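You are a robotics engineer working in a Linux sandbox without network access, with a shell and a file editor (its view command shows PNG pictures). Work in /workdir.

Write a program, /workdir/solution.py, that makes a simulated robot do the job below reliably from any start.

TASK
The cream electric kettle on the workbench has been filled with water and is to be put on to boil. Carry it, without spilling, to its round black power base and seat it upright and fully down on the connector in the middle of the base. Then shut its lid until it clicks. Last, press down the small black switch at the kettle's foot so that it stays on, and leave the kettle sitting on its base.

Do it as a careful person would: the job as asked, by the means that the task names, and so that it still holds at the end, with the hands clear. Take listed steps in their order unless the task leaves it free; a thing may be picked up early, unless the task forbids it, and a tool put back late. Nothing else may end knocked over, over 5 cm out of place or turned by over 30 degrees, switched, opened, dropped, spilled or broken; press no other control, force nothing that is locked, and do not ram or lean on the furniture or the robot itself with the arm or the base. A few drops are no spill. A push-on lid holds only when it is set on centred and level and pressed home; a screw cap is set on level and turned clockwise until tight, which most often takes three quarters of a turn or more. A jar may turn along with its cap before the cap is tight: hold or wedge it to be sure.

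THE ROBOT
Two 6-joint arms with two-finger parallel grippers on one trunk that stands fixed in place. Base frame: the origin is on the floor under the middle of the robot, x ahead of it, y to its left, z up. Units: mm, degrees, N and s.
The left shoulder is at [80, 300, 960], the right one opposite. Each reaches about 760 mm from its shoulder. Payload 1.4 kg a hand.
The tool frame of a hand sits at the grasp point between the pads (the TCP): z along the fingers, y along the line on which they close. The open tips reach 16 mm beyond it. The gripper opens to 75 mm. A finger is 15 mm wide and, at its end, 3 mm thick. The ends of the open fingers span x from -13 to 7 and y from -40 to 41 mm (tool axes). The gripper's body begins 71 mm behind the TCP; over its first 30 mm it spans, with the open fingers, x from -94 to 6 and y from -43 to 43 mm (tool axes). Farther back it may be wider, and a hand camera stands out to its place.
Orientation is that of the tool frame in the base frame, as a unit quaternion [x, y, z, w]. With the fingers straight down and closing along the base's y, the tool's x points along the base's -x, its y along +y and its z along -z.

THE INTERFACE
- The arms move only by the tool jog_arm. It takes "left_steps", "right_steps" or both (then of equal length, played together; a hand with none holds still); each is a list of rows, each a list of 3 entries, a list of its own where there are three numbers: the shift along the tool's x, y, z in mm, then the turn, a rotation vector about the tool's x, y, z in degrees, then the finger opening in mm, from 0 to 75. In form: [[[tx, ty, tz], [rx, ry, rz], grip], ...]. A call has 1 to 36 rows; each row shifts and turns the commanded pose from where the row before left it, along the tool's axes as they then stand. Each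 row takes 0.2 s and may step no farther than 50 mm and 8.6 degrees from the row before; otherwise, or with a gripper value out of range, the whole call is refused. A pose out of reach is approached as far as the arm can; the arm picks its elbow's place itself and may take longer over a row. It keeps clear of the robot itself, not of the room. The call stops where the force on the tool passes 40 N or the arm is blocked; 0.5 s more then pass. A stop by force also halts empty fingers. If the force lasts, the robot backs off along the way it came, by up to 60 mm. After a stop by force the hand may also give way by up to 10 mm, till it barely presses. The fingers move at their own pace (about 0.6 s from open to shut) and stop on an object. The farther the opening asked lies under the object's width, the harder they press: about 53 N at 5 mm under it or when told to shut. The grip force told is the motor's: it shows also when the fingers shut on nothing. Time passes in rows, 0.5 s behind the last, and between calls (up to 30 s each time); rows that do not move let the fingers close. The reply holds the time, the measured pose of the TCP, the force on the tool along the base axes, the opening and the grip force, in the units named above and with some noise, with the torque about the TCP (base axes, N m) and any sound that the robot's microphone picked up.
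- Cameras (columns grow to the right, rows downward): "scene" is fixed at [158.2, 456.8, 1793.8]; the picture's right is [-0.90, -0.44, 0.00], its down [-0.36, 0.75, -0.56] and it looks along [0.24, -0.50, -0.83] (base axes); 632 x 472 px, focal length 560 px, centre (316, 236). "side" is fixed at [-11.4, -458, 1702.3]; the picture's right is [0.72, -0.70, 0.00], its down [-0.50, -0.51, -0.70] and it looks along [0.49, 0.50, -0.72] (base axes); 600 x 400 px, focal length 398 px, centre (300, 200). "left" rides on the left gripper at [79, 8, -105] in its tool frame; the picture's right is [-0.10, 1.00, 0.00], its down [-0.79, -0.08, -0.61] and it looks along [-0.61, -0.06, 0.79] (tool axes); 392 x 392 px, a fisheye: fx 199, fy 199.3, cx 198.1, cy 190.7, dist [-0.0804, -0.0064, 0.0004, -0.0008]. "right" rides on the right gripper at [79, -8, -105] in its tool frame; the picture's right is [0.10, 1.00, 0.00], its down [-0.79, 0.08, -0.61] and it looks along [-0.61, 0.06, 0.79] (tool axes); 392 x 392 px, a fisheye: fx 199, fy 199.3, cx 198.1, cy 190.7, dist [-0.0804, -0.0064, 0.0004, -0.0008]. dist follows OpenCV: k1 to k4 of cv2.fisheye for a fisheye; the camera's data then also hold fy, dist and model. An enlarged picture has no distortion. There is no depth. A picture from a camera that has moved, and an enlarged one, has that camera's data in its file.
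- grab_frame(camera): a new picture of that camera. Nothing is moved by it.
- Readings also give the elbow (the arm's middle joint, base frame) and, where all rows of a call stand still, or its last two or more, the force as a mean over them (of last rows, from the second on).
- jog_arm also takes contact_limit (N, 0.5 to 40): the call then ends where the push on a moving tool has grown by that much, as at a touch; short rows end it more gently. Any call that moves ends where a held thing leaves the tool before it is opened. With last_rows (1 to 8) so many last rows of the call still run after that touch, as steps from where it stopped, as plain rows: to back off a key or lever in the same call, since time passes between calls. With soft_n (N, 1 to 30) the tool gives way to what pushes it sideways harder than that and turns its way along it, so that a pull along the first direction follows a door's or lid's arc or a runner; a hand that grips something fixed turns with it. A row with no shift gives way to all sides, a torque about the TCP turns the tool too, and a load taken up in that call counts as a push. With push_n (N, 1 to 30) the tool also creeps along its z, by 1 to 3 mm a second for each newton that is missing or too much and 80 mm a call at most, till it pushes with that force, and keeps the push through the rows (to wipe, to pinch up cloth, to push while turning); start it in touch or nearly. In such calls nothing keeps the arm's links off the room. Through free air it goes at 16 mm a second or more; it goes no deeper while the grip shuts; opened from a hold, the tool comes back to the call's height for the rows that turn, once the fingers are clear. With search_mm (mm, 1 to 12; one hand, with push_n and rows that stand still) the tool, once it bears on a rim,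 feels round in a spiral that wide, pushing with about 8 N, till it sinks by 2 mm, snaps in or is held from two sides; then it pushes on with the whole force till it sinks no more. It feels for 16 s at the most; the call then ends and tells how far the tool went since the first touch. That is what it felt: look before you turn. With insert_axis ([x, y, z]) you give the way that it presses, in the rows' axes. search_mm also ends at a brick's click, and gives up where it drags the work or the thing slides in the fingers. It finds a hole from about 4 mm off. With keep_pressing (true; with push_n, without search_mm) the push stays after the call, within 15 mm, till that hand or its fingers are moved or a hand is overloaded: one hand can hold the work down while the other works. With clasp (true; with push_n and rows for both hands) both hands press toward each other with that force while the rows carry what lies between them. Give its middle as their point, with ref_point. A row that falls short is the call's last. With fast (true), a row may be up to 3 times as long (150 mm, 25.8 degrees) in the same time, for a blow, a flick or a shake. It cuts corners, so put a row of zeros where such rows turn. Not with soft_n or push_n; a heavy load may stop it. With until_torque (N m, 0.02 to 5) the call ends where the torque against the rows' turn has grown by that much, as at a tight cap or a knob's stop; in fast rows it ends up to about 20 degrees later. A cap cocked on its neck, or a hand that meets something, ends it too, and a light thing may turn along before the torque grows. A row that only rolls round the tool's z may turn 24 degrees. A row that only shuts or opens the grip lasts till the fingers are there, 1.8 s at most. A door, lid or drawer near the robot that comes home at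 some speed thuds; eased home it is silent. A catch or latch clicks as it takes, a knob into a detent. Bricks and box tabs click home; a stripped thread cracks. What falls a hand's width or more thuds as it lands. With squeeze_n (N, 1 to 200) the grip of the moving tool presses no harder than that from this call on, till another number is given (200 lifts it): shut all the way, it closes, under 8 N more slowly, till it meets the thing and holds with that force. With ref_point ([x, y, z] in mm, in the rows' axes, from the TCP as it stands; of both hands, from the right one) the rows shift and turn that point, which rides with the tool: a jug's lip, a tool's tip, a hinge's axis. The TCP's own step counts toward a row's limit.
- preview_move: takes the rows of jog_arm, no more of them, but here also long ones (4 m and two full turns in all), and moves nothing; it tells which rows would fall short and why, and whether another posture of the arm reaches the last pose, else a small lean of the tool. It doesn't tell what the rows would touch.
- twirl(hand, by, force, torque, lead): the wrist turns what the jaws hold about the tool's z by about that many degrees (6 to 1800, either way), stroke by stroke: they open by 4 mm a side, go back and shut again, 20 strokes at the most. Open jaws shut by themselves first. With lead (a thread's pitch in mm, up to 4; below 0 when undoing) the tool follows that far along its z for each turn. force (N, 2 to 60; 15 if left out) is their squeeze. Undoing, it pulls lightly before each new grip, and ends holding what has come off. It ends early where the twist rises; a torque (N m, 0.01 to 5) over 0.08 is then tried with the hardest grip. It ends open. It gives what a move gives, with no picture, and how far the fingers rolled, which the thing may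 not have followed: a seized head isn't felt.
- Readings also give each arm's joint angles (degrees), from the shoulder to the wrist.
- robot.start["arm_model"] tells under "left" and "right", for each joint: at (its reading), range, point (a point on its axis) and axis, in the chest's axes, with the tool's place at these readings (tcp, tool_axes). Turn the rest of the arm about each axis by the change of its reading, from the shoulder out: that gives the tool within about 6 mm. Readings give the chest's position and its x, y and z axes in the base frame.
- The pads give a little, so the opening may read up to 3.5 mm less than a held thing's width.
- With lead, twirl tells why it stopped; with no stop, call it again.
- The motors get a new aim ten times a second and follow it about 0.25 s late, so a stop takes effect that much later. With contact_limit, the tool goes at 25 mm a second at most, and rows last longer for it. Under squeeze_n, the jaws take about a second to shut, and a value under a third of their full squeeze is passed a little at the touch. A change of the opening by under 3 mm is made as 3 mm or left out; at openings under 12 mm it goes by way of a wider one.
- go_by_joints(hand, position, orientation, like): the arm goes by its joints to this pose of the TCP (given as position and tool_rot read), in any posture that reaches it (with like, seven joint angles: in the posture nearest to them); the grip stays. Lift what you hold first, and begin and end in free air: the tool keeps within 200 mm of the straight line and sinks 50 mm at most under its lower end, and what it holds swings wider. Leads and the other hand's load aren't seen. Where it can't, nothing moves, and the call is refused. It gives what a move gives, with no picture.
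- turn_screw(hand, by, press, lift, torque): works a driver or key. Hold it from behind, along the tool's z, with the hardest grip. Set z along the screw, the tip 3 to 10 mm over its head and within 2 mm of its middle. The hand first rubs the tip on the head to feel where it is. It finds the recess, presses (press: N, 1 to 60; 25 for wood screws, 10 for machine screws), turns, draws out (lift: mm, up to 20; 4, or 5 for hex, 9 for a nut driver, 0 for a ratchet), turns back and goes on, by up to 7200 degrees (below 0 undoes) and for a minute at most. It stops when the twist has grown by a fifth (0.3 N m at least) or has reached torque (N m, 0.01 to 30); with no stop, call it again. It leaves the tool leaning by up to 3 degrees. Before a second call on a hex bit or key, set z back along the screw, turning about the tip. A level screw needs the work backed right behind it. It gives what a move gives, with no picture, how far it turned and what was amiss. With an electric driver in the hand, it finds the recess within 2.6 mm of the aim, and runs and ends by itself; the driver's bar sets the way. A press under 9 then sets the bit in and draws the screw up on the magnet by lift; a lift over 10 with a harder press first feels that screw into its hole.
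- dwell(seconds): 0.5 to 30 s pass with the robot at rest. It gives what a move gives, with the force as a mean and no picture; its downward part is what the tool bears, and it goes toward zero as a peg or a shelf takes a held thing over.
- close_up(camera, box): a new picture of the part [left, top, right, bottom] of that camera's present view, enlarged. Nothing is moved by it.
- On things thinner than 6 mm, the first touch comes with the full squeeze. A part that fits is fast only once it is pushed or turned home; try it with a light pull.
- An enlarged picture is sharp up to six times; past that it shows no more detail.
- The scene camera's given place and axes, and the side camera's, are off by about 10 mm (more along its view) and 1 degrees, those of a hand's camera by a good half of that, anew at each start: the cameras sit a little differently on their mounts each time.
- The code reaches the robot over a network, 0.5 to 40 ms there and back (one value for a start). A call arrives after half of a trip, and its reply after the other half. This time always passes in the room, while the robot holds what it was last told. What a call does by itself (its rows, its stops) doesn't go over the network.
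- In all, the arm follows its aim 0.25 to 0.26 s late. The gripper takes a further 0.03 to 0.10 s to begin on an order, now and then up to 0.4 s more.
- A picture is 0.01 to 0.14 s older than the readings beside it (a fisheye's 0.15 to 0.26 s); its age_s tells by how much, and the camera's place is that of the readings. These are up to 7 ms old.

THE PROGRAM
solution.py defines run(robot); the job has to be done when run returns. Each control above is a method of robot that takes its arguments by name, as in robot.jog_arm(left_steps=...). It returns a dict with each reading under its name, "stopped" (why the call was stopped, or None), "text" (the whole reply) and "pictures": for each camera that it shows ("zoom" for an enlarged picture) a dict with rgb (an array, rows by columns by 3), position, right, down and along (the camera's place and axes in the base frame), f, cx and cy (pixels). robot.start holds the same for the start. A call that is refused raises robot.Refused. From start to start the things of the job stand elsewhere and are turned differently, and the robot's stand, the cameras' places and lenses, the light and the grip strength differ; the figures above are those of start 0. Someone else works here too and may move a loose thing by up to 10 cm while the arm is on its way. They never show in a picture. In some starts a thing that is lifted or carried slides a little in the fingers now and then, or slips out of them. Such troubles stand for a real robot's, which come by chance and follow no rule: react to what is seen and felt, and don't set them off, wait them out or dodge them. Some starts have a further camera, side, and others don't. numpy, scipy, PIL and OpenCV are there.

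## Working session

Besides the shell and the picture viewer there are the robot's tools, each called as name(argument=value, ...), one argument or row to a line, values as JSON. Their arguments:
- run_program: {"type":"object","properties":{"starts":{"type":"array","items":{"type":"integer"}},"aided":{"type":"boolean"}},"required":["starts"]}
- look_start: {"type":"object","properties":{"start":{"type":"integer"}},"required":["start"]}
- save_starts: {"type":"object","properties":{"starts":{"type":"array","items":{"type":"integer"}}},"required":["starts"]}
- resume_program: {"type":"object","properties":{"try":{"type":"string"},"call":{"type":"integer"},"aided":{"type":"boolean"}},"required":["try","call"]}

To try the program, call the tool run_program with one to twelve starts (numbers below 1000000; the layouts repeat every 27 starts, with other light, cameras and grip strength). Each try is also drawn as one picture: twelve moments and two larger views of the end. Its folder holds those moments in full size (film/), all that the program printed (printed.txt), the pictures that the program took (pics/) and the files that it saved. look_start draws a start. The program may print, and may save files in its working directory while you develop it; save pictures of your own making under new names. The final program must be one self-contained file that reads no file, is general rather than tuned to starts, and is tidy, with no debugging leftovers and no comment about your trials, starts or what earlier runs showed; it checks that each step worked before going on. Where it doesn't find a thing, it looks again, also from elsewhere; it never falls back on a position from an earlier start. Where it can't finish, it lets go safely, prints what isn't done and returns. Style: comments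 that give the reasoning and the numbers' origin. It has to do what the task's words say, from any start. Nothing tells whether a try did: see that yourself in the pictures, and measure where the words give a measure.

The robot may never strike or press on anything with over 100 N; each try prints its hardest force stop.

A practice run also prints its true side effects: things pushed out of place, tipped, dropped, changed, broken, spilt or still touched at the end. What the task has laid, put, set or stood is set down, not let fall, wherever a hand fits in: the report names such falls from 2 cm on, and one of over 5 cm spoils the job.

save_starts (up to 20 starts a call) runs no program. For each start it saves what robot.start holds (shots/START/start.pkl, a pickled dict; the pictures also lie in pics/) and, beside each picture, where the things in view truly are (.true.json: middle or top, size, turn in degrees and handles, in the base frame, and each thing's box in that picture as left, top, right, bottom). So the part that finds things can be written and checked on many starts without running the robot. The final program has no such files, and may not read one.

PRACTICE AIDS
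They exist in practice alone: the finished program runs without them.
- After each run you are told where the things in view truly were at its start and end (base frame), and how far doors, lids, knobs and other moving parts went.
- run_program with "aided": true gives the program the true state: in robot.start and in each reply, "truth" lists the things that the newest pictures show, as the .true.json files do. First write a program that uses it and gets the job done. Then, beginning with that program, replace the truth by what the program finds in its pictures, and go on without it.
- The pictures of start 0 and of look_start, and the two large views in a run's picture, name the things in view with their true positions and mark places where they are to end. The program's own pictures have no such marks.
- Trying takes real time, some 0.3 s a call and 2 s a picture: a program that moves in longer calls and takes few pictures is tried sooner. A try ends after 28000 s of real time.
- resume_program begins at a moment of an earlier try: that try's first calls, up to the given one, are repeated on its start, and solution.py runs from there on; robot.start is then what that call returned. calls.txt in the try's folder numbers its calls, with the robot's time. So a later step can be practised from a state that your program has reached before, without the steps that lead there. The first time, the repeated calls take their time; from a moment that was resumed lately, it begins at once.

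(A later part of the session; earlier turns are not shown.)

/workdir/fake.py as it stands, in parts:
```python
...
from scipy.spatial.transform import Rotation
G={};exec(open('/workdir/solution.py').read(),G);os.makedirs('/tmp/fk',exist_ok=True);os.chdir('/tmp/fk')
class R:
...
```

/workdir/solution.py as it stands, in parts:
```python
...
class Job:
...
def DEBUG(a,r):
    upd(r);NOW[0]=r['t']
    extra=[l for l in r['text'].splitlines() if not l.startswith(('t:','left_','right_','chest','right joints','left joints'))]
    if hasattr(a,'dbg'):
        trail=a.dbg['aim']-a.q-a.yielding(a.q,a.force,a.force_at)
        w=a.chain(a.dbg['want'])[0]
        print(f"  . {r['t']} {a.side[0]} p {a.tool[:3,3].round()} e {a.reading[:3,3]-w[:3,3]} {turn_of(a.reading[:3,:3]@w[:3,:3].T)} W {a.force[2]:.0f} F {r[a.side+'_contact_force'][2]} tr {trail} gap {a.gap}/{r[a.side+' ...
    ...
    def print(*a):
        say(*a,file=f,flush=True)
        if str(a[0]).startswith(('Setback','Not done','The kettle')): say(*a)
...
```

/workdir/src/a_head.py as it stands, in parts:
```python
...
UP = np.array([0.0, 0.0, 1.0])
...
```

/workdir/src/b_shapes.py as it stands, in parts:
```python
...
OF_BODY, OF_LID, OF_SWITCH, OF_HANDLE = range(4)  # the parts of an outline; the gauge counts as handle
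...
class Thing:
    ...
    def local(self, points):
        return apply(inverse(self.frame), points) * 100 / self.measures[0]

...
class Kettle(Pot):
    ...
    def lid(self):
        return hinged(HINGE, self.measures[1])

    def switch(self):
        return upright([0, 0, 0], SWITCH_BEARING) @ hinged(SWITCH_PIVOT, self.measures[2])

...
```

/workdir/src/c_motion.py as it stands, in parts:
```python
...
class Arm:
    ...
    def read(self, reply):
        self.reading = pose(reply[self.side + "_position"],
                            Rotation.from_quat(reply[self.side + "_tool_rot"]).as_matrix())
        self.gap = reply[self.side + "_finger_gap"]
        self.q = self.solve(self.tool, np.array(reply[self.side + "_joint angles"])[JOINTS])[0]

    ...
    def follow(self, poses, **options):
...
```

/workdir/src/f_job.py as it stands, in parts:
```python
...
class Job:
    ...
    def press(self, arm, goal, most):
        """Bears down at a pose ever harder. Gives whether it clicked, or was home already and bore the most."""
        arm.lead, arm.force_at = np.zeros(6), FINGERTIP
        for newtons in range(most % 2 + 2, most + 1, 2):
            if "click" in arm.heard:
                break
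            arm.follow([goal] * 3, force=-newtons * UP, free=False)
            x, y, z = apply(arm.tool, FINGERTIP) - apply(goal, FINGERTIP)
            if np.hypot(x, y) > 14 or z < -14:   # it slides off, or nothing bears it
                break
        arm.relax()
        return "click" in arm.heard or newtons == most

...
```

```bash
cd /workdir && cat src/b_vision.py
```

```text
# ---------------------------------------------------------------- seeing
# A thing is found by laying its outline on the edges in the pictures. Each camera's own place is
# fitted along with it, since none of them is exactly where it is said to be.

FIXED_DOUBT, HAND_DOUBT = (10.0, 1.0), (8.0, 3.0)        # mm and degrees, as the maker gives them
SURE = 0.36                                              # support that clutter does not reach
NO_SCREENS = np.zeros((0, 3)), np.zeros(0)
Outline = namedtuple("Outline", "points normals dark part motion")


class View(Thing):
    def __init__(self, picture, doubt, screens=NO_SCREENS, frame=None):
        axes = np.array([picture[key] for key in ("right", "down", "along")], float).T
        told = pose(picture["position"], Rotation.from_matrix(axes).as_matrix())
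        super().__init__(told if frame is None else frame)
        self.doubted(*doubt)
        self.picture, self.screens, self.slopes = picture, screens, {}
        # Channels: brightness and two hues. Steps count against brightness, so alike in shade.
        red, green, blue = (np.asarray(picture["rgb"], np.float32) + 20).transpose(2, 0, 1)
        hues = cv2.GaussianBlur(np.dstack([red - blue, green - (red + blue) / 2]), (0, 0), 1.0)
        self.tones = np.dstack([cv2.GaussianBlur((red + green + blue) / 3, (0, 0), 0.6), hues])

    def pixels(self, points):
        """Where points fall in the picture, and which of them lie within it."""
        lens = self.picture
        x, y, z = np.moveaxis(apply(inverse(self.frame), points), -1, 0)
        if lens.get("model") == "fisheye":
            off = np.hypot(x, y) + 1e-9
            angle = np.arctan2(off, z)
            gain = angle * np.polyval([*lens["dist"][::-1], 1], angle ** 2) / off
            inside = (angle < 1.4) & (gain * off * lens["f"] < 0.48 * len(self.tones))
        else:
            gain, inside = 1 / np.maximum(z, 1), z > 1
        u = lens["cx"] - 0.5 + lens["f"] * gain * x
        v = lens["cy"] - 0.5 + lens.get("fy", lens["f"]) * gain * y
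        rows, columns = self.tones.shape[:2]
        return np.stack([u, v], -1), inside & (u > 2) & (v > 2) & (u < columns - 3) & (v < rows - 3)

    def outline(self, thing, others=()):
        """The part of a thing's outline that this camera should see, in the base frame."""
        eye, found = self.frame[:3, 3], []
        for (points, normals, dark), part, hinge in thing.parts(thing.local(eye)):
            motion = np.zeros((len(points), 3))           # mm along the normal per unit of measure
            motion[:, OF_BODY] = np.sum(normals * points, 1) / 100
            if hinge is not None:
                motion[:, part] = np.radians(np.sum(normals * np.cross(hinge[:3, 1], points - hinge[:3, 3]), 1))
            found.append((points, normals, dark, np.full(len(points), part), motion))
        local, normals, *rest = map(np.concatenate, zip(*found))
        points = thing.world(local)
        seen = self.pixels(points)[1] & ~thing.hides(local, thing.local(eye), -0.7)
        seen &= ~behind_balls(*self.screens, apply(inverse(self.frame), points), np.zeros(3))
        for other in others:
            if type(other) is not type(thing):
                seen &= ~other.hides(other.local(points), other.local(eye), 1.0)
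        return Outline(*(each[seen] for each in (points, normals @ thing.frame[:3, :3].T, *rest)))

    def agreement(self, outline, moves, blur):
        """For each of many moves (4 x 4) of an outline: how well it lies on edges, up to 1."""
        if blur not in self.slopes:
            soft = cv2.GaussianBlur(self.tones, (0, 0), blur)
            slope = (np.gradient(soft, axis=1) + 1j * np.gradient(soft, axis=0)) * 2.5 * blur / soft[..., :1]
            unsigned = np.sum(slope ** 2, 2)
            self.slopes[blur] = slope[..., 0] / (np.abs(slope[..., 0]) + 0.2), unsigned / (np.abs(unsigned) + 0.01)
        turned = moves[:, :3, :3].transpose(0, 2, 1)
        points = outline.points @ turned + moves[:, None, :3, 3]
        at, inside = self.pixels(points)
        across = (self.pixels(points + outline.normals @ turned)[0] - at) @ [1, -1j]
        across /= np.abs(across) + 1e-9
        u, v = np.moveaxis(np.where(inside[..., None], at + 0.5, 0).astype(int), -1, 0)
        signed, unsigned = (each[v, u] for each in self.slopes[blur])
        signed = signed * across
        fit = np.where(outline.dark, signed.real - np.abs(signed.imag) / 2, 0.6 * (unsigned * across ** 2).real)
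        return np.sum(np.maximum(fit, -0.2) * inside, 1) / (len(outline.dark) + 1e-9)

    def blur_for(self, point, mm):
        at = self.pixels(point + np.array([np.zeros(3), self.frame[:3, 0]]))[0]
        return float(np.clip(np.round(2 * mm * np.linalg.norm(at[1] - at[0])) / 2, 1, 12))

    def edges(self, outline, reach):
        """Along each normal: mm to the likeliest edge, its strength, and the size of a pixel."""
        points, normals = outline.points[:, None], outline.normals[:, None]
        pixel = 1 / np.linalg.norm(self.pixels(points + normals)[0] - self.pixels(points)[0], axis=2)
        share = np.linspace(-1, 1, 41)
        reach = np.maximum(reach, 2.5 * pixel)
        gap = np.maximum(0.8 * pixel, reach / 20)
        inner, outer = (cv2.remap(self.tones, self.pixels(points + (reach * share + side)[..., None] * normals)[0]
                                  .astype(np.float32), None, cv2.INTER_CUBIC, borderMode=cv2.BORDER_REPLICATE)
                        for side in (-gap, gap))
        step = np.where(outline.dark[:, None], (outer - inner)[..., 0], np.linalg.norm(outer - inner, axis=2))
        contrast = np.maximum(2 * step / (outer + inner)[..., 0] - 0.025, 0)       # less the grain
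        peaks = contrast[:, 1:-1] * (step[:, 1:-1] >= np.maximum(step[:, :-2], step[:, 2:]))
        strength = peaks / (peaks + 0.05)
        best = np.argmax(strength * np.exp(-1.2 * share[1:-1] ** 2), 1)
        return reach[:, 0] * share[1 + best], strength[np.arange(len(best)), best], pixel[:, 0]

    def support(self, thing, others=(), part=None):
        """How well the visible outline, or that of one part, lies on edges, and its number of points."""
        outline = self.outline(thing, others)
        if part is not None:
            outline = Outline(*(each[outline.part == part] for each in outline))
        if not len(outline.part):
            return 0.0, 0
        offset, strength, pixel = self.edges(outline, 4.0)
        near = strength / (1 + (offset / (0.8 + pixel / 2)) ** 2)
        along = self.agreement(outline, np.eye(4)[None], self.blur_for(outline.points.mean(0), 1.0))[0]
        return (near.mean() + along) / 2, len(near)


def adjust(pairs, reaches, others=(), expected=None, sightings=None):
    """Least squares on things and cameras, so that outlines meet edges sought ever more narrowly.

    pairs lists which view shows which thing. Each is held to where it is expected by its doubt.
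    With sightings (for each pair, the thing's pose in the camera's frame) these stand in for edges.
    """
    bodies = list(dict.fromkeys(body for pair in pairs for body in pair))
    expected = {body: body.frame for body in bodies} | (expected or {})
    measures = {body: body.measures.copy() for body in bodies}
    hold = 1 / (np.concatenate([body.doubt for body in bodies]) + 1e-3) ** 2
    for reach in reaches:
        rows, offsets, weights, scales = [np.zeros((0, len(hold)))], [[]], [[]], [[]]
        for view, thing in pairs:
            outline = view.outline(thing, others)
            if not len(outline.points):
                continue
            offset, strength, pixel = view.edges(outline, reach)
            if sightings:
                sighted = apply(view.frame @ sightings[view, thing] @ inverse(thing.frame), outline.points)
                offset, strength = np.sum((sighted - outline.points) * outline.normals, 1), 1.0
            row = np.zeros((len(offset), len(bodies), 9))
            for body, sign in ((thing, 1), (view, -1)):
                lever = np.radians(np.cross(outline.points - body.frame[:3, 3], outline.normals))
                row[:, bodies.index(body), :6] = sign * np.c_[outline.normals, lever]
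            row[:, bodies.index(thing), 6:] = outline.motion
            rows.append(row.reshape(len(offset), -1))
            offsets.append(offset)
            weights.append(strength / (1 + pixel ** 2 + (0 if sightings else reach / 3) ** 2))
            scales.append(np.maximum(reach / 4, pixel / 2))
        rows, offsets, weights, scales = map(np.concatenate, (rows, offsets, weights, scales))
        strayed = np.concatenate([np.r_[body.frame[:3, 3] - expected[body][:3, 3],
                                        turn_of(body.frame[:3, :3] @ expected[body][:3, :3].T),
                                        body.measures - measures[body]] for body in bodies])
        step = np.zeros(len(hold))
        for slack in (3, 2, 1, 1):
            weighted = rows.T * (weights / (1 + ((offsets - rows @ step) / (slack * scales)) ** 2) ** 2)
            step = np.linalg.solve(weighted @ rows + np.diag(hold), weighted @ offsets - hold * strayed)
        for body, change in zip(bodies, step.reshape(-1, 9)):
            body.frame = pose(body.frame[:3, 3] + change[:3], turn(change[3:6]) @ body.frame[:3, :3])
            body.measures = body.measures + change[6:]


def moves_about(centre, shifts, turns):
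    moves = np.tile(np.eye(4), (len(shifts), 1, 1))
    moves[:, :3, :3] = turn(turns)
    moves[:, :3, 3] = centre + shifts - moves[:, :3, :3] @ centre
    return moves


def lock(view, thing, others=()):
    """Seeks a thing near its expected place in one picture. Gives it as seen, and its support."""
    eye, outline = view.frame[:3, 3], view.outline(thing, others)
    if len(outline.points) < 20:
        return thing, 0.0
    middle = outline.points.mean(0)
    # Across the view the camera's doubt adds to the thing's; try all shifts up to 2.2 times that.
    span = 2.2 * np.linalg.norm([thing.doubt[:3].max(), view.doubt[0],
                                 np.radians(view.doubt[3]) * np.linalg.norm(middle - eye)])
    first = unit(np.cross(middle - eye, view.frame[:3, 0]))
    grid = np.mgrid[-span:span:4.0, -span:span:4.0].reshape(2, -1).T
    grid = grid[np.hypot(*grid.T) < span]
    turns = np.degrees(grid @ [first, np.cross(unit(middle - eye), first)] / np.linalg.norm(middle - eye))
    moves = moves_about(eye, 0 * turns, turns)
    score = view.agreement(outline, moves, view.blur_for(middle, 2.5)) - 0.05 * np.sum(grid ** 2, 1) / span ** 2
    results, told = [], view.frame
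    for _ in range(3):
        best = np.argmax(score)
        score[np.hypot(*(grid - grid[best]).T) < 12] = -9
        for twist in thing.twists:
            seen = thing.at(thing.frame @ upright([0, 0, 0], twist))
            seen.doubt, view.frame = thing.doubt, inverse(moves[best]) @ told
            adjust([(view, seen)], (14, 12, 9, 6, 4, 3), others, {view: told, seen: thing.frame})
            results.append((view.support(seen, others)[0], seen.at(told @ inverse(view.frame) @ seen.frame)))
        view.frame = told
        if max(result[0] for result in results) > SURE + 0.1:
            break
    support, seen = max(results, key=lambda result: result[0])
    return seen, support


def evidence(view, thing, others=()):
    seen, support = lock(view, thing, others)
    return max(0.0, support - SURE + 0.06) * np.sqrt(len(view.outline(seen, others).part))


def search(views, thing, others=()):
    """Seeks a thing that stands anywhere within reach on the bench; gives its pose, if any, in a list."""
    grid = np.mgrid[330:830:8.0, -440:440:8.0].reshape(2, -1).T
    for other in others:                         # the kettle's black foot looks much like the base
        grid = grid[np.linalg.norm(grid - other.frame[:2, 3], axis=1) > 80]
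    spots = np.c_[grid, np.full(len(grid), thing.frame[2, 3])]
    candidates = []
    for view in views:
        # A round thing that is turned with the line of sight shows the same outline at every spot.
        bearings = np.degrees(np.arctan2(*(view.frame[:2, 3] - grid).T[::-1]))
        in_view = view.pixels(spots)[1]
        if not in_view.any():
            continue
        middle = np.argmin(np.linalg.norm(grid - grid[in_view].mean(0), axis=1))
        sample = (Pot if isinstance(thing, Pot) else Base)(upright(spots[middle], bearings[middle]), thing.measures)
        screens, view.screens = view.screens, NO_SCREENS
        outline, view.screens = view.outline(sample), screens
        blur = view.blur_for(spots[middle], 3.0)
        score = view.agreement(outline, moves_about(spots[middle], spots - spots[middle],
                                                    np.outer(bearings - bearings[middle], UP)), blur)
        for _ in range(4):
            spot = spots[np.argmax(score)]
            score[np.linalg.norm(spots - spot, axis=1) < 40] = -9
            near = spots[np.linalg.norm(spots - spot, axis=1) < 17] - spot
            tried = []
            for yaw in range(0, 360, 8) if isinstance(thing, Pot) else [0]:
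                fit = view.agreement(view.outline(thing.at(upright(spot, yaw)), others),
                                     moves_about(spot, near, 0 * near), blur)
                tried.append((fit.max(), yaw, np.argmax(fit)))
            _, yaw, shift = max(tried)
            found = thing.at(upright(spot + near[shift], yaw)).doubted([5, 5, 8], [0, 0, 6])
            candidates.append((evidence(view, found, others), found))
    best = sorted((each for each in candidates if each[0] > 0), key=lambda each: -each[0])[:5]
    weighed = [(sum(evidence(view, found.doubted([20, 20, 8], [0, 0, 8]), others) for view in views), found)
               for _, found in best]
    DEBUG_SEARCH(weighed)
    total, found = max(weighed, key=lambda each: each[0], default=(0, None))
    return [found.frame] if total > 1.2 else []


def leanings(views, thing):
    """The likeliest poses of a thing that may have been turned by 30 degrees, tipped by 20 and shifted by 6 cm."""
    centre, tried = thing.world(100 * UP), []
    grid = np.mgrid[-66:67:6.0, -66:67:6.0].reshape(2, -1).T
    for yaw, *lean in product(range(-30, 31, 15), *[range(-20, 21, 10)] * 2):
        guess = thing.at(moves_about(centre, np.zeros((1, 3)), [[*lean, yaw]])[0] @ thing.frame)
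        total, across, offsets = 0.0, [np.eye(3) / 10], [np.zeros(3)]
        for view in views:
            outline = view.outline(guess)
            if len(outline.part) > 50:
                sight = unit(centre - view.frame[:3, 3])
                axes = unit(np.cross(sight, [view.frame[:3, 0], np.cross(sight, view.frame[:3, 0])]))
                score = view.agreement(outline, moves_about(centre, grid @ axes, 0 * grid @ axes),
                                       view.blur_for(centre, 4.0))
                total += score.max() * np.sqrt(len(outline.part))
                across.append(axes)
                offsets.append(grid[np.argmax(score)])
        shift, miss = np.linalg.lstsq(np.concatenate(across), np.concatenate(offsets), rcond=None)[:2]
        tried.append((total - np.sqrt(miss[0]) / 30, shifted(guess.frame, shift)))
    return [frame for _, frame in sorted(tried, key=lambda each: -each[0])[:2]]


def fit(views, things, others):
    """Fits things, and the cameras that see them, to all pictures at once. Gives the pairs used.

    One view that shows little of a thing can be mistaken, so a third of all that the cameras
    should see of it has to be found.
    """
    sightings, due = {}, {}
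    for view, thing in product(views, things):
        seen, support = lock(view, thing, others)
        due[view, thing] = len(view.outline(thing, others).part)
        if support > SURE:
            sightings[view, thing] = inverse(view.frame) @ seen.frame

    def confirmed(thing):
        return sum(due[view, thing] * (((view, thing) in sightings) - 1 / 3) for view in views) > 0

    before = {body: (body.frame, body.measures) for body in [*views, *things]}
    expected = {body: frame for body, (frame, _) in before.items()}
    while pairs := [(view, thing) for view, thing in sightings if confirmed(thing)]:
        adjust(pairs, (200, 60, 20), others, expected, sightings)
        adjust(pairs, (8, 5, 4, 3, 2), others, expected)
        supports = [view.support(thing, others)[0] for view, thing in pairs]
        if min(supports) > SURE - 0.04:
            break
        del sightings[pairs[np.argmin(supports)]]
        for body in before:
            body.frame, body.measures = before[body]
    return pairs
```

```bash
cd /workdir && cat src/e_plan.py; cat mk.sh build.sh
```

```text
# ---------------------------------------------------------------- choosing hands, grips and ways

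WEIGHT, MIDDLE = 14.0 * UP, np.array([6, 0, 75.0])       # of the full kettle, from the read forces
BAR = np.array([124.4, 0, 112])          # the middle of the handle's upright bar
LOOP_GAP = 52.0          # leaves a finger 15 mm to the handle, and its back as much to the wall
BITE = 15.0              # the bar this far behind the TCP: the pads are broad there; at 20 it jams
CLEAR_OF_BAR = 62.0      # the hand drawn back this far has its tips 20 mm from the bar
CARRY_HEIGHT = 33.0      # 10 mm over the base's rim, and no harmful fall should the kettle slip
FINGERTIP = np.array([6, 0, 16.0])       # the lower corner of the shut tips
MAST = 40.0              # the radius of the robot's own post
Leg = namedtuple("Leg", "arm grasp end to_base")
# Where to press, in the kettle's frame, and from which headings and pitches the fingers may come:
# beside the lid's knob or, if that is too far off, nearer the hinge, where it takes more force;
# on the switch's inner half, since a fingertip creeps outward.
ON_LID = [(np.array([[x, y, 204.0], [x, -y, 204.0]]), range(135, 226, 15), pitches)
          for x, y, pitches in ((-22, 28, (15, 25, 35, 45)), (3, 34, (8, 15, 25)))]
ON_SWITCH = [([around(SWITCH_BEARING, 108, 25.5)], range(45, 196, 15), (20, 30, 40, 50))]


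def handle_grasp(way):
    """From one side, a finger through the loop, so that the pads' faces bear the kettle's leverage.

    Taken from behind, the kettle would swing between the pads. The bar leans by 3 degrees.
    """
    return backed(tool_pose(BAR, 90 * way, 4) @ upright([0, 0, 0], -3 * way), -BITE)


def carried(start, end, share):
    """The kettle on its way: it turns early, which swings the wrist to where the arm reaches farther."""
    yaw = yaw_of(start) + wrapped(yaw_of(end) - yaw_of(start)) * (1 - (1 - share) ** 2)
    return upright(start[:3, 3] + share * (end[:3, 3] - start[:3, 3]), yaw)


def gap_between(balls, others):
    return (np.linalg.norm(balls[:, None, :3] - others[:, :3], axis=2) - balls[:, 3:] - others[:, 3]).min()


class Planner:
    def __init__(self, arms, watch):
        self.arms, self.kettle, self.base = arms, watch.kettle, watch.base
        # The bench is free between the two things and in front of them. Outside, a radio stands next
        # to the base and a vacuum former behind the kettle: these are the corners of their room.
        self.corners = np.array([self.base.frame[:3, 3] + [-115, -108, 200],
                                 self.kettle.frame[:3, 3] + [25, 55, 140]])

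    def gap_to_neighbours(self, balls):
        outside = np.maximum(0, (balls[:, None, :3] - self.corners) * [[-1, 1, 1], [-1, -1, 1]])
        return (np.linalg.norm(outside, axis=2) - balls[:, 3:]).min()

    def other(self, arm):
        return self.arms[arm is self.arms[0]]

    def clearance(self, balls, obstacles):
        """The least gap to anything; that to the bench counts double, as its height is well known."""
        x, y, z, radius = balls.T
        return min(gap_between(balls, obstacles), self.gap_to_neighbours(balls),
                   (np.hypot(x, y) - radius).min() - MAST, 2 * ((z - radius).min() - self.base.frame[2, 3]))

    def free_at(self, arm, goal):
        return arm.room(goal) > 3 and self.gap_to_neighbours(arm.balls(arm.solve(goal, ELBOW_UP)[0])) > 10

    def ease(self, arm, goal, force=NO_LOAD, at=FINGERTIP):
        """Room to the joint limits, also if the goal turns out to lie 15 mm farther off."""
        farther = shifted(goal, 15 * unit(goal[:3, 3] - arm.points[1]))
        room = arm.room(farther, force, at)
        return min(room, arm.room(goal, force, at)) if room > 0 else room

    def stand_ease(self, arm, grasp, frame):
        """How easily a hand takes or leaves the kettle that stands so."""
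        tool, at = self.kettle.at(frame).place(grasp), apply(inverse(grasp), MIDDLE)
        room = self.ease(arm, shifted(tool, 25 * UP), WEIGHT, at)
        if room > 0:
            room = min(room, 3 + arm.room(backed(tool, CLEAR_OF_BAR)))
            hand = np.concatenate([arm.balls(arm.solve(backed(tool, back), ELBOW_UP)[0], LOOP_GAP)
                                   for back in (0, CLEAR_OF_BAR)])
            room = min(room, self.clearance(hand, self.base.balls()))
        return room

    def levelled(self, grasp):
        """A grasp with the hand as level and as high as ever, even if the kettle leans on the base's rim."""
        tool = self.kettle.place(grasp)
        low = BAR[2] - self.base.local(tool[:3, 3])[2]
        pitch = np.degrees(np.arcsin(tool[2, 2]) - np.arcsin(grasp[2, 2]))
        return shifted(grasp @ hinged(-BITE * UP, pitch), np.clip(low, 0, 20) * UP)

    def beside_base(self, position):
        """The place on the bench under a position, moved off the base if it overlaps that."""
        away = (position - self.base.frame[:3, 3]) * [1, 1, 0]
        return self.base.frame[:3, 3] + unit(away) * max(np.linalg.norm(away), DISH[0] + WALL[1].max() + 20)

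    def best_seat(self, arm, grasp):
        """How easily a hand can put the kettle on the base, and turned how.

        The handle ends toward the robot: the bench is free there, and lid and switch are in reach.
        """
        seats = [upright(self.base.world(SEAT * UP), yaw) for yaw in (185, 195, 175, 205, 165, 155, 150, 140)]
        return max(((self.stand_ease(arm, grasp, seat), seat) for seat in seats), key=lambda put: min(put[0], 15))

    def first_leg(self):
        """The carry to make next: to the base, or else a turn on the spot to suit another grip."""
        grips = [(arm, handle_grasp(way)) for arm in self.arms for way in (1, -1)]
        here = upright(self.kettle.frame[:3, 3], yaw_of(self.kettle.frame))
        takes = [self.stand_ease(*grip, here) for grip in grips]
        puts = [self.best_seat(*grip) for grip in grips]
        options = [(min(take, put), Leg(*grip, seat, True)) for grip, take, (put, seat) in zip(grips, takes, puts)]
        if max(ease for ease, _ in options) < 4:
            for yaw in range(0, 360, 15):
                turned = upright(self.beside_base(here[:3, 3]), yaw)
                eases = [self.stand_ease(*grip, turned) if max(take, put) > 0 else -1
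                         for grip, take, (put, _) in zip(grips, takes, puts)]
                onward = max(min(ease, put) for ease, (put, _) in zip(eases, puts))
                cost = abs(wrapped(yaw - yaw_of(here))) / 100
                options += [(min(take, ease, onward, 15) - cost, Leg(*grip, turned, False))
                            for grip, take, ease in zip(grips, takes, eases)]
        ease, leg = max(options, key=lambda option: option[0])
        DEBUG_PLAN(takes, [(put, yaw_of(seat)) for put, seat in puts], ease, leg)
        if ease <= 0:
            raise Setback("neither arm can carry the kettle from where it stands to its base")
        return leg

    def lookout(self, arm, leg):
        """A pose from which the free hand watches a carry, as near as keeps it out of the way."""
        swept = [leg.arm.balls()]
        for share in np.linspace(0, 1, 5):
            kettle = self.kettle.at(shifted(carried(self.kettle.frame, leg.end, share), 30 * UP))
            q = leg.arm.solve(kettle.place(leg.grasp), ELBOW_UP)[0]
            # The robot keeps the arms apart by their aims, and the loaded arm aims far above itself.
            aim = q + leg.arm.yielding(q, WEIGHT, apply(inverse(leg.grasp), MIDDLE))
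            swept += [kettle.balls(), leg.arm.balls(q), leg.arm.balls(aim),
                      leg.arm.balls(leg.arm.solve(backed(kettle.place(leg.grasp), 150), q)[0])]
        target = leg.end[:3, 3]
        away = unit(np.array([80, arm.sign * 420, target[2]]) - target)
        goals = [tool_pose(target + far * away + 235 * UP, np.degrees(np.arctan2(-away[1], -away[0])), 32)
                 for far in range(300, 601, 50)] + [survey_pose(arm, place) for place in (0, 2)]

        def merit(goal):
            gap = self.clearance(arm.balls(arm.solve(goal, ELBOW_UP)[0]), np.concatenate(swept))
            return arm.room(goal) > 5, min(gap, 70) - np.linalg.norm(goal[:3, 3] - target) / 100

        return max(goals, key=merit)

    def presses(self, spots, headings, pitches):
        """Ways to put shut fingertips on a spot: their ease, the arm, its pose in the kettle's frame."""
        shut = self.kettle.at(self.kettle.frame)
        shut.measures[OF_LID] = 0
        obstacles = np.r_[shut.balls(), self.base.balls()]
        # A rolled hand has its camera out of the way, but presses less with the fingers' stiff edge.
        for arm, heading, pitch, roll in product(self.arms, headings, pitches, (0, -45, 45)):
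            # Of two spots take that on the hand's own side, so that the knob isn't under the fingers.
            spot = min(spots, key=lambda spot: spot @ around(heading, 1, 0))
            local = tool_pose(spot, heading, pitch) @ upright([0, 0, 0], roll) @ pose(-FINGERTIP)
            goal = self.kettle.place(local)
            room = self.ease(arm, goal, -25 * UP)
            if room > 0:
                room = min(room, 4 + arm.room(shifted(backed(goal, 70), 35 * UP)))
                balls = arm.balls(arm.solve(goal, ELBOW_UP)[0], 0)
                gap = self.clearance(balls[np.linalg.norm(balls[:, :3] - goal[:3, 3], axis=1) > 40], obstacles)
                DEBUG_PRESSES(local, room, gap, heading, pitch, roll, spot[0])
                yield min(room, gap, 22) * (1 + (room + gap) / 1000 - abs(roll) / 330), arm, local

    def presser(self, choices):
        options = [(0, None, None)]
        for choice in choices:
            options += self.presses(*choice)
            ease, arm, local = max(options, key=lambda option: option[0])
            if ease > 3:
                break
        DEBUG_PRESSER(arm, local)
        if not arm:
            raise Setback("neither arm can reach the place to press")
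        return arm, local

    def route(self, arm, goal):
        """Joint angles, a row each, on a way to a pose that keeps clear of all that is known."""
        obstacles = np.r_[self.kettle.balls(), self.base.balls(), self.other(arm).balls()]
        limits = arm.limits + np.outer([1, -1], [12, 12, 25, 12, 12, 12])
        end, reached = arm.solve(goal, ELBOW_UP)
        if not reached:
            raise Setback(f"the {arm.side} arm cannot reach {goal[:3, 3].round()}")

        def detours(frame, q):
            aside = [arm.solve(shifted(backed(frame, back), [-near, 0, up]), q)[0]
                     for back, near, up in ((50, 0, 60), (0, 0, 140), (0, 100, 60), (60, 120, 160))]
            return [[]] + [[np.clip(corner, *limits)] for corner in aside]

        def tightness(corners):
            """The worst want of clearance; near its ends a way may be as tight as they are."""
            path = through(corners, 3.0)
            gaps = np.array([self.clearance(arm.balls(q), obstacles) for q in path])
            rows = np.arange(len(path))
            return (np.minimum(45, np.minimum(gaps[0] + 2 * rows, gaps[-1] + 2 * rows[::-1])) - gaps).max()

        def length(corners):
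            return np.abs(np.diff(corners, axis=0)).sum() + len(corners)

        ways = sorted(([arm.q, *out, *back, end] for out in detours(arm.tool, arm.q) for back in detours(goal, end)),
                      key=length)
        best = next((corners for corners in ways if tightness(corners) < 6), None)
        if best is None:
            best = bent(min(ways, key=tightness), lambda way: max(tightness(way), 3) + length(way) / 20, limits)
            if tightness(best) > 25:
                raise Setback(f"the {arm.side} arm has no free way to {goal[:3, 3].round()}")
        DEBUG_ROUTE(arm, len(best), tightness(best))
        return through(best, 4.0)


def bent(corners, cost, limits):
    """A way bent at three corners, by trial and error, to where it costs least."""
    path, chance = through(corners, 1.0), np.random.default_rng(0)
    best = np.array([corners[0], *(path[len(path) * quarter // 4] for quarter in (1, 2, 3)), corners[-1]])
    least = cost(best)
    for spread in np.geomspace(25, 3, 400):
        tried = best.copy()
        tried[1:4] = np.clip(best[1:4] + np.outer(chance.random(3) ** 2, chance.normal(0, spread, 6)), *limits)
        if (price := cost(tried)) < least:
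            best, least = tried, price
    return best


def through(corners, step):
    """Joint angles along a line of corners, eased, the shoulder and elbow by a step a row on average."""
    run = np.r_[0, np.cumsum((np.abs(np.diff(corners, axis=0)) * [1, 1, 1, 0.6, 0.6, 0.6]).max(1) + 1e-6)]
    at = run[-1] * eased(int(run[-1] / step) + 3)
    return list(np.stack([np.interp(at, run, joint) for joint in np.transpose(corners)], 1))


def survey_pose(arm, place=0):
    """High in front of the bench, the camera looking across it; there are three such places."""
    x, y, z, heading = [(330, 280, 1180, -30), (290, 200, 1160, -5), (340, 380, 1180, -20)][place]
    return tool_pose([x, arm.sign * y, z], arm.sign * heading, 38)
./build.sh src/a_head.py src/b_shapes.py src/b_vision.py src/c_motion.py src/d_eyes.py src/e_plan.py src/f_job.py aid.py && python3 -m py_compile solution.py
#!/bin/bash
cd /workdir; cat "$@" > solution.py
```

```bash
cd /workdir && cp -r src src_bak3 && cat > /tmp/e1.py <<'EOF'
import sys; sys.path.insert(0,'/workdir')
from ed import *
import re
p='/workdir/src/b_shapes.py'
s=open(p).read()
s=s.replace('self.measures[0]','self.measures[OF_BODY]').replace('self.measures[1]','self.measures[OF_LID]').replace('self.measures[2]','self.measures[OF_SWITCH]')
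open(p,'w').write(s)
p='/workdir/src/f_job.py'
s=open(p).read()
a='''            arm.follow([goal] * 3, force=-newtons * UP, free=False)
            x, y, z'''
b='''            try:
                arm.follow([goal] * 3, force=-newtons * UP, free=False)
            except Setback:                      # the jolt of snapping home may stop the arm
                if "click" not in arm.heard:
                    raise
            x, y, z'''
assert a in s
s=s.replace(a,b)
open(p,'w').write(s)
p='/workdir/src/a_head.py'
s=open(p).read()
s='''"""Puts the filled kettle on its power base, shuts its lid and switches it on.

The kettle and its base are found by fitting their outlines to the pictures of all cameras at once.
The same fit tells where the hands really are, which their readings do not. One hand takes the
kettle by its handle and carries it upright, low over the bench, while the other hand's camera
watches. Then shut fingertips press the lid and the switch until each clicks. After each step, and
after any setback, the program looks at what is done and goes on from there.
"""

'''+s
open(p,'w').write(s)
EOF
python3 /tmp/e1.py
cat > clean.sh <<'EOF'
#!/bin/bash
cd /workdir
cat src/a_head.py src/b_shapes.py src/b_vision.py src/c_motion.py src/d_eyes.py src/e_plan.py src/f_job.py | grep -v DEBUG > solution.py && python3 -m py_compile solution.py && wc solution.py
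EOF
chmod +x clean.sh; ./clean.sh; awk 'length>120' solution.py | wc -l; python3 -m pyflakes solution.py 2>&1 | head; grep -n "open(\|truth\|pickle" solution.py
```

```text
 1527  9022 76756 solution.py
0
python3.13: No module named pyflakes
```

```bash
cd /workdir && cat > /tmp/unused.py <<'EOF'
import ast,re,collections
src=open('/workdir/solution.py').read()
t=ast.parse(src)
names=collections.Counter(re.findall(r'[A-Za-z_][A-Za-z_0-9]*',re.sub(r'#.*','',src)))
for n in ast.walk(t):
    if isinstance(n,(ast.FunctionDef,ast.ClassDef)) and names[n.name]<2: print('def',n.name)
    if isinstance(n,ast.Name) and isinstance(n.ctx,ast.Store) and names[n.id]<2: print('var',n.id,n.lineno)
    if isinstance(n,ast.Attribute) and isinstance(n.ctx,ast.Store) and names[n.attr]<2: print('attr',n.attr,n.lineno)
for f in ast.walk(t):
    if isinstance(f,ast.FunctionDef):
        st={n.id for n in ast.walk(f) if isinstance(n,ast.Name) and isinstance(n.ctx,ast.Store)}|{a.arg for a in f.args.args}
        ld={n.id for n in ast.walk(f) if isinstance(n,ast.Name) and isinstance(n.ctx,ast.Load)}
        u=st-ld-{'_','self'}
        if u: print(f.name,f.lineno,u)
EOF
python3 /tmp/unused.py
```

```text
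hides 208 {'margin', 'eye'}
```

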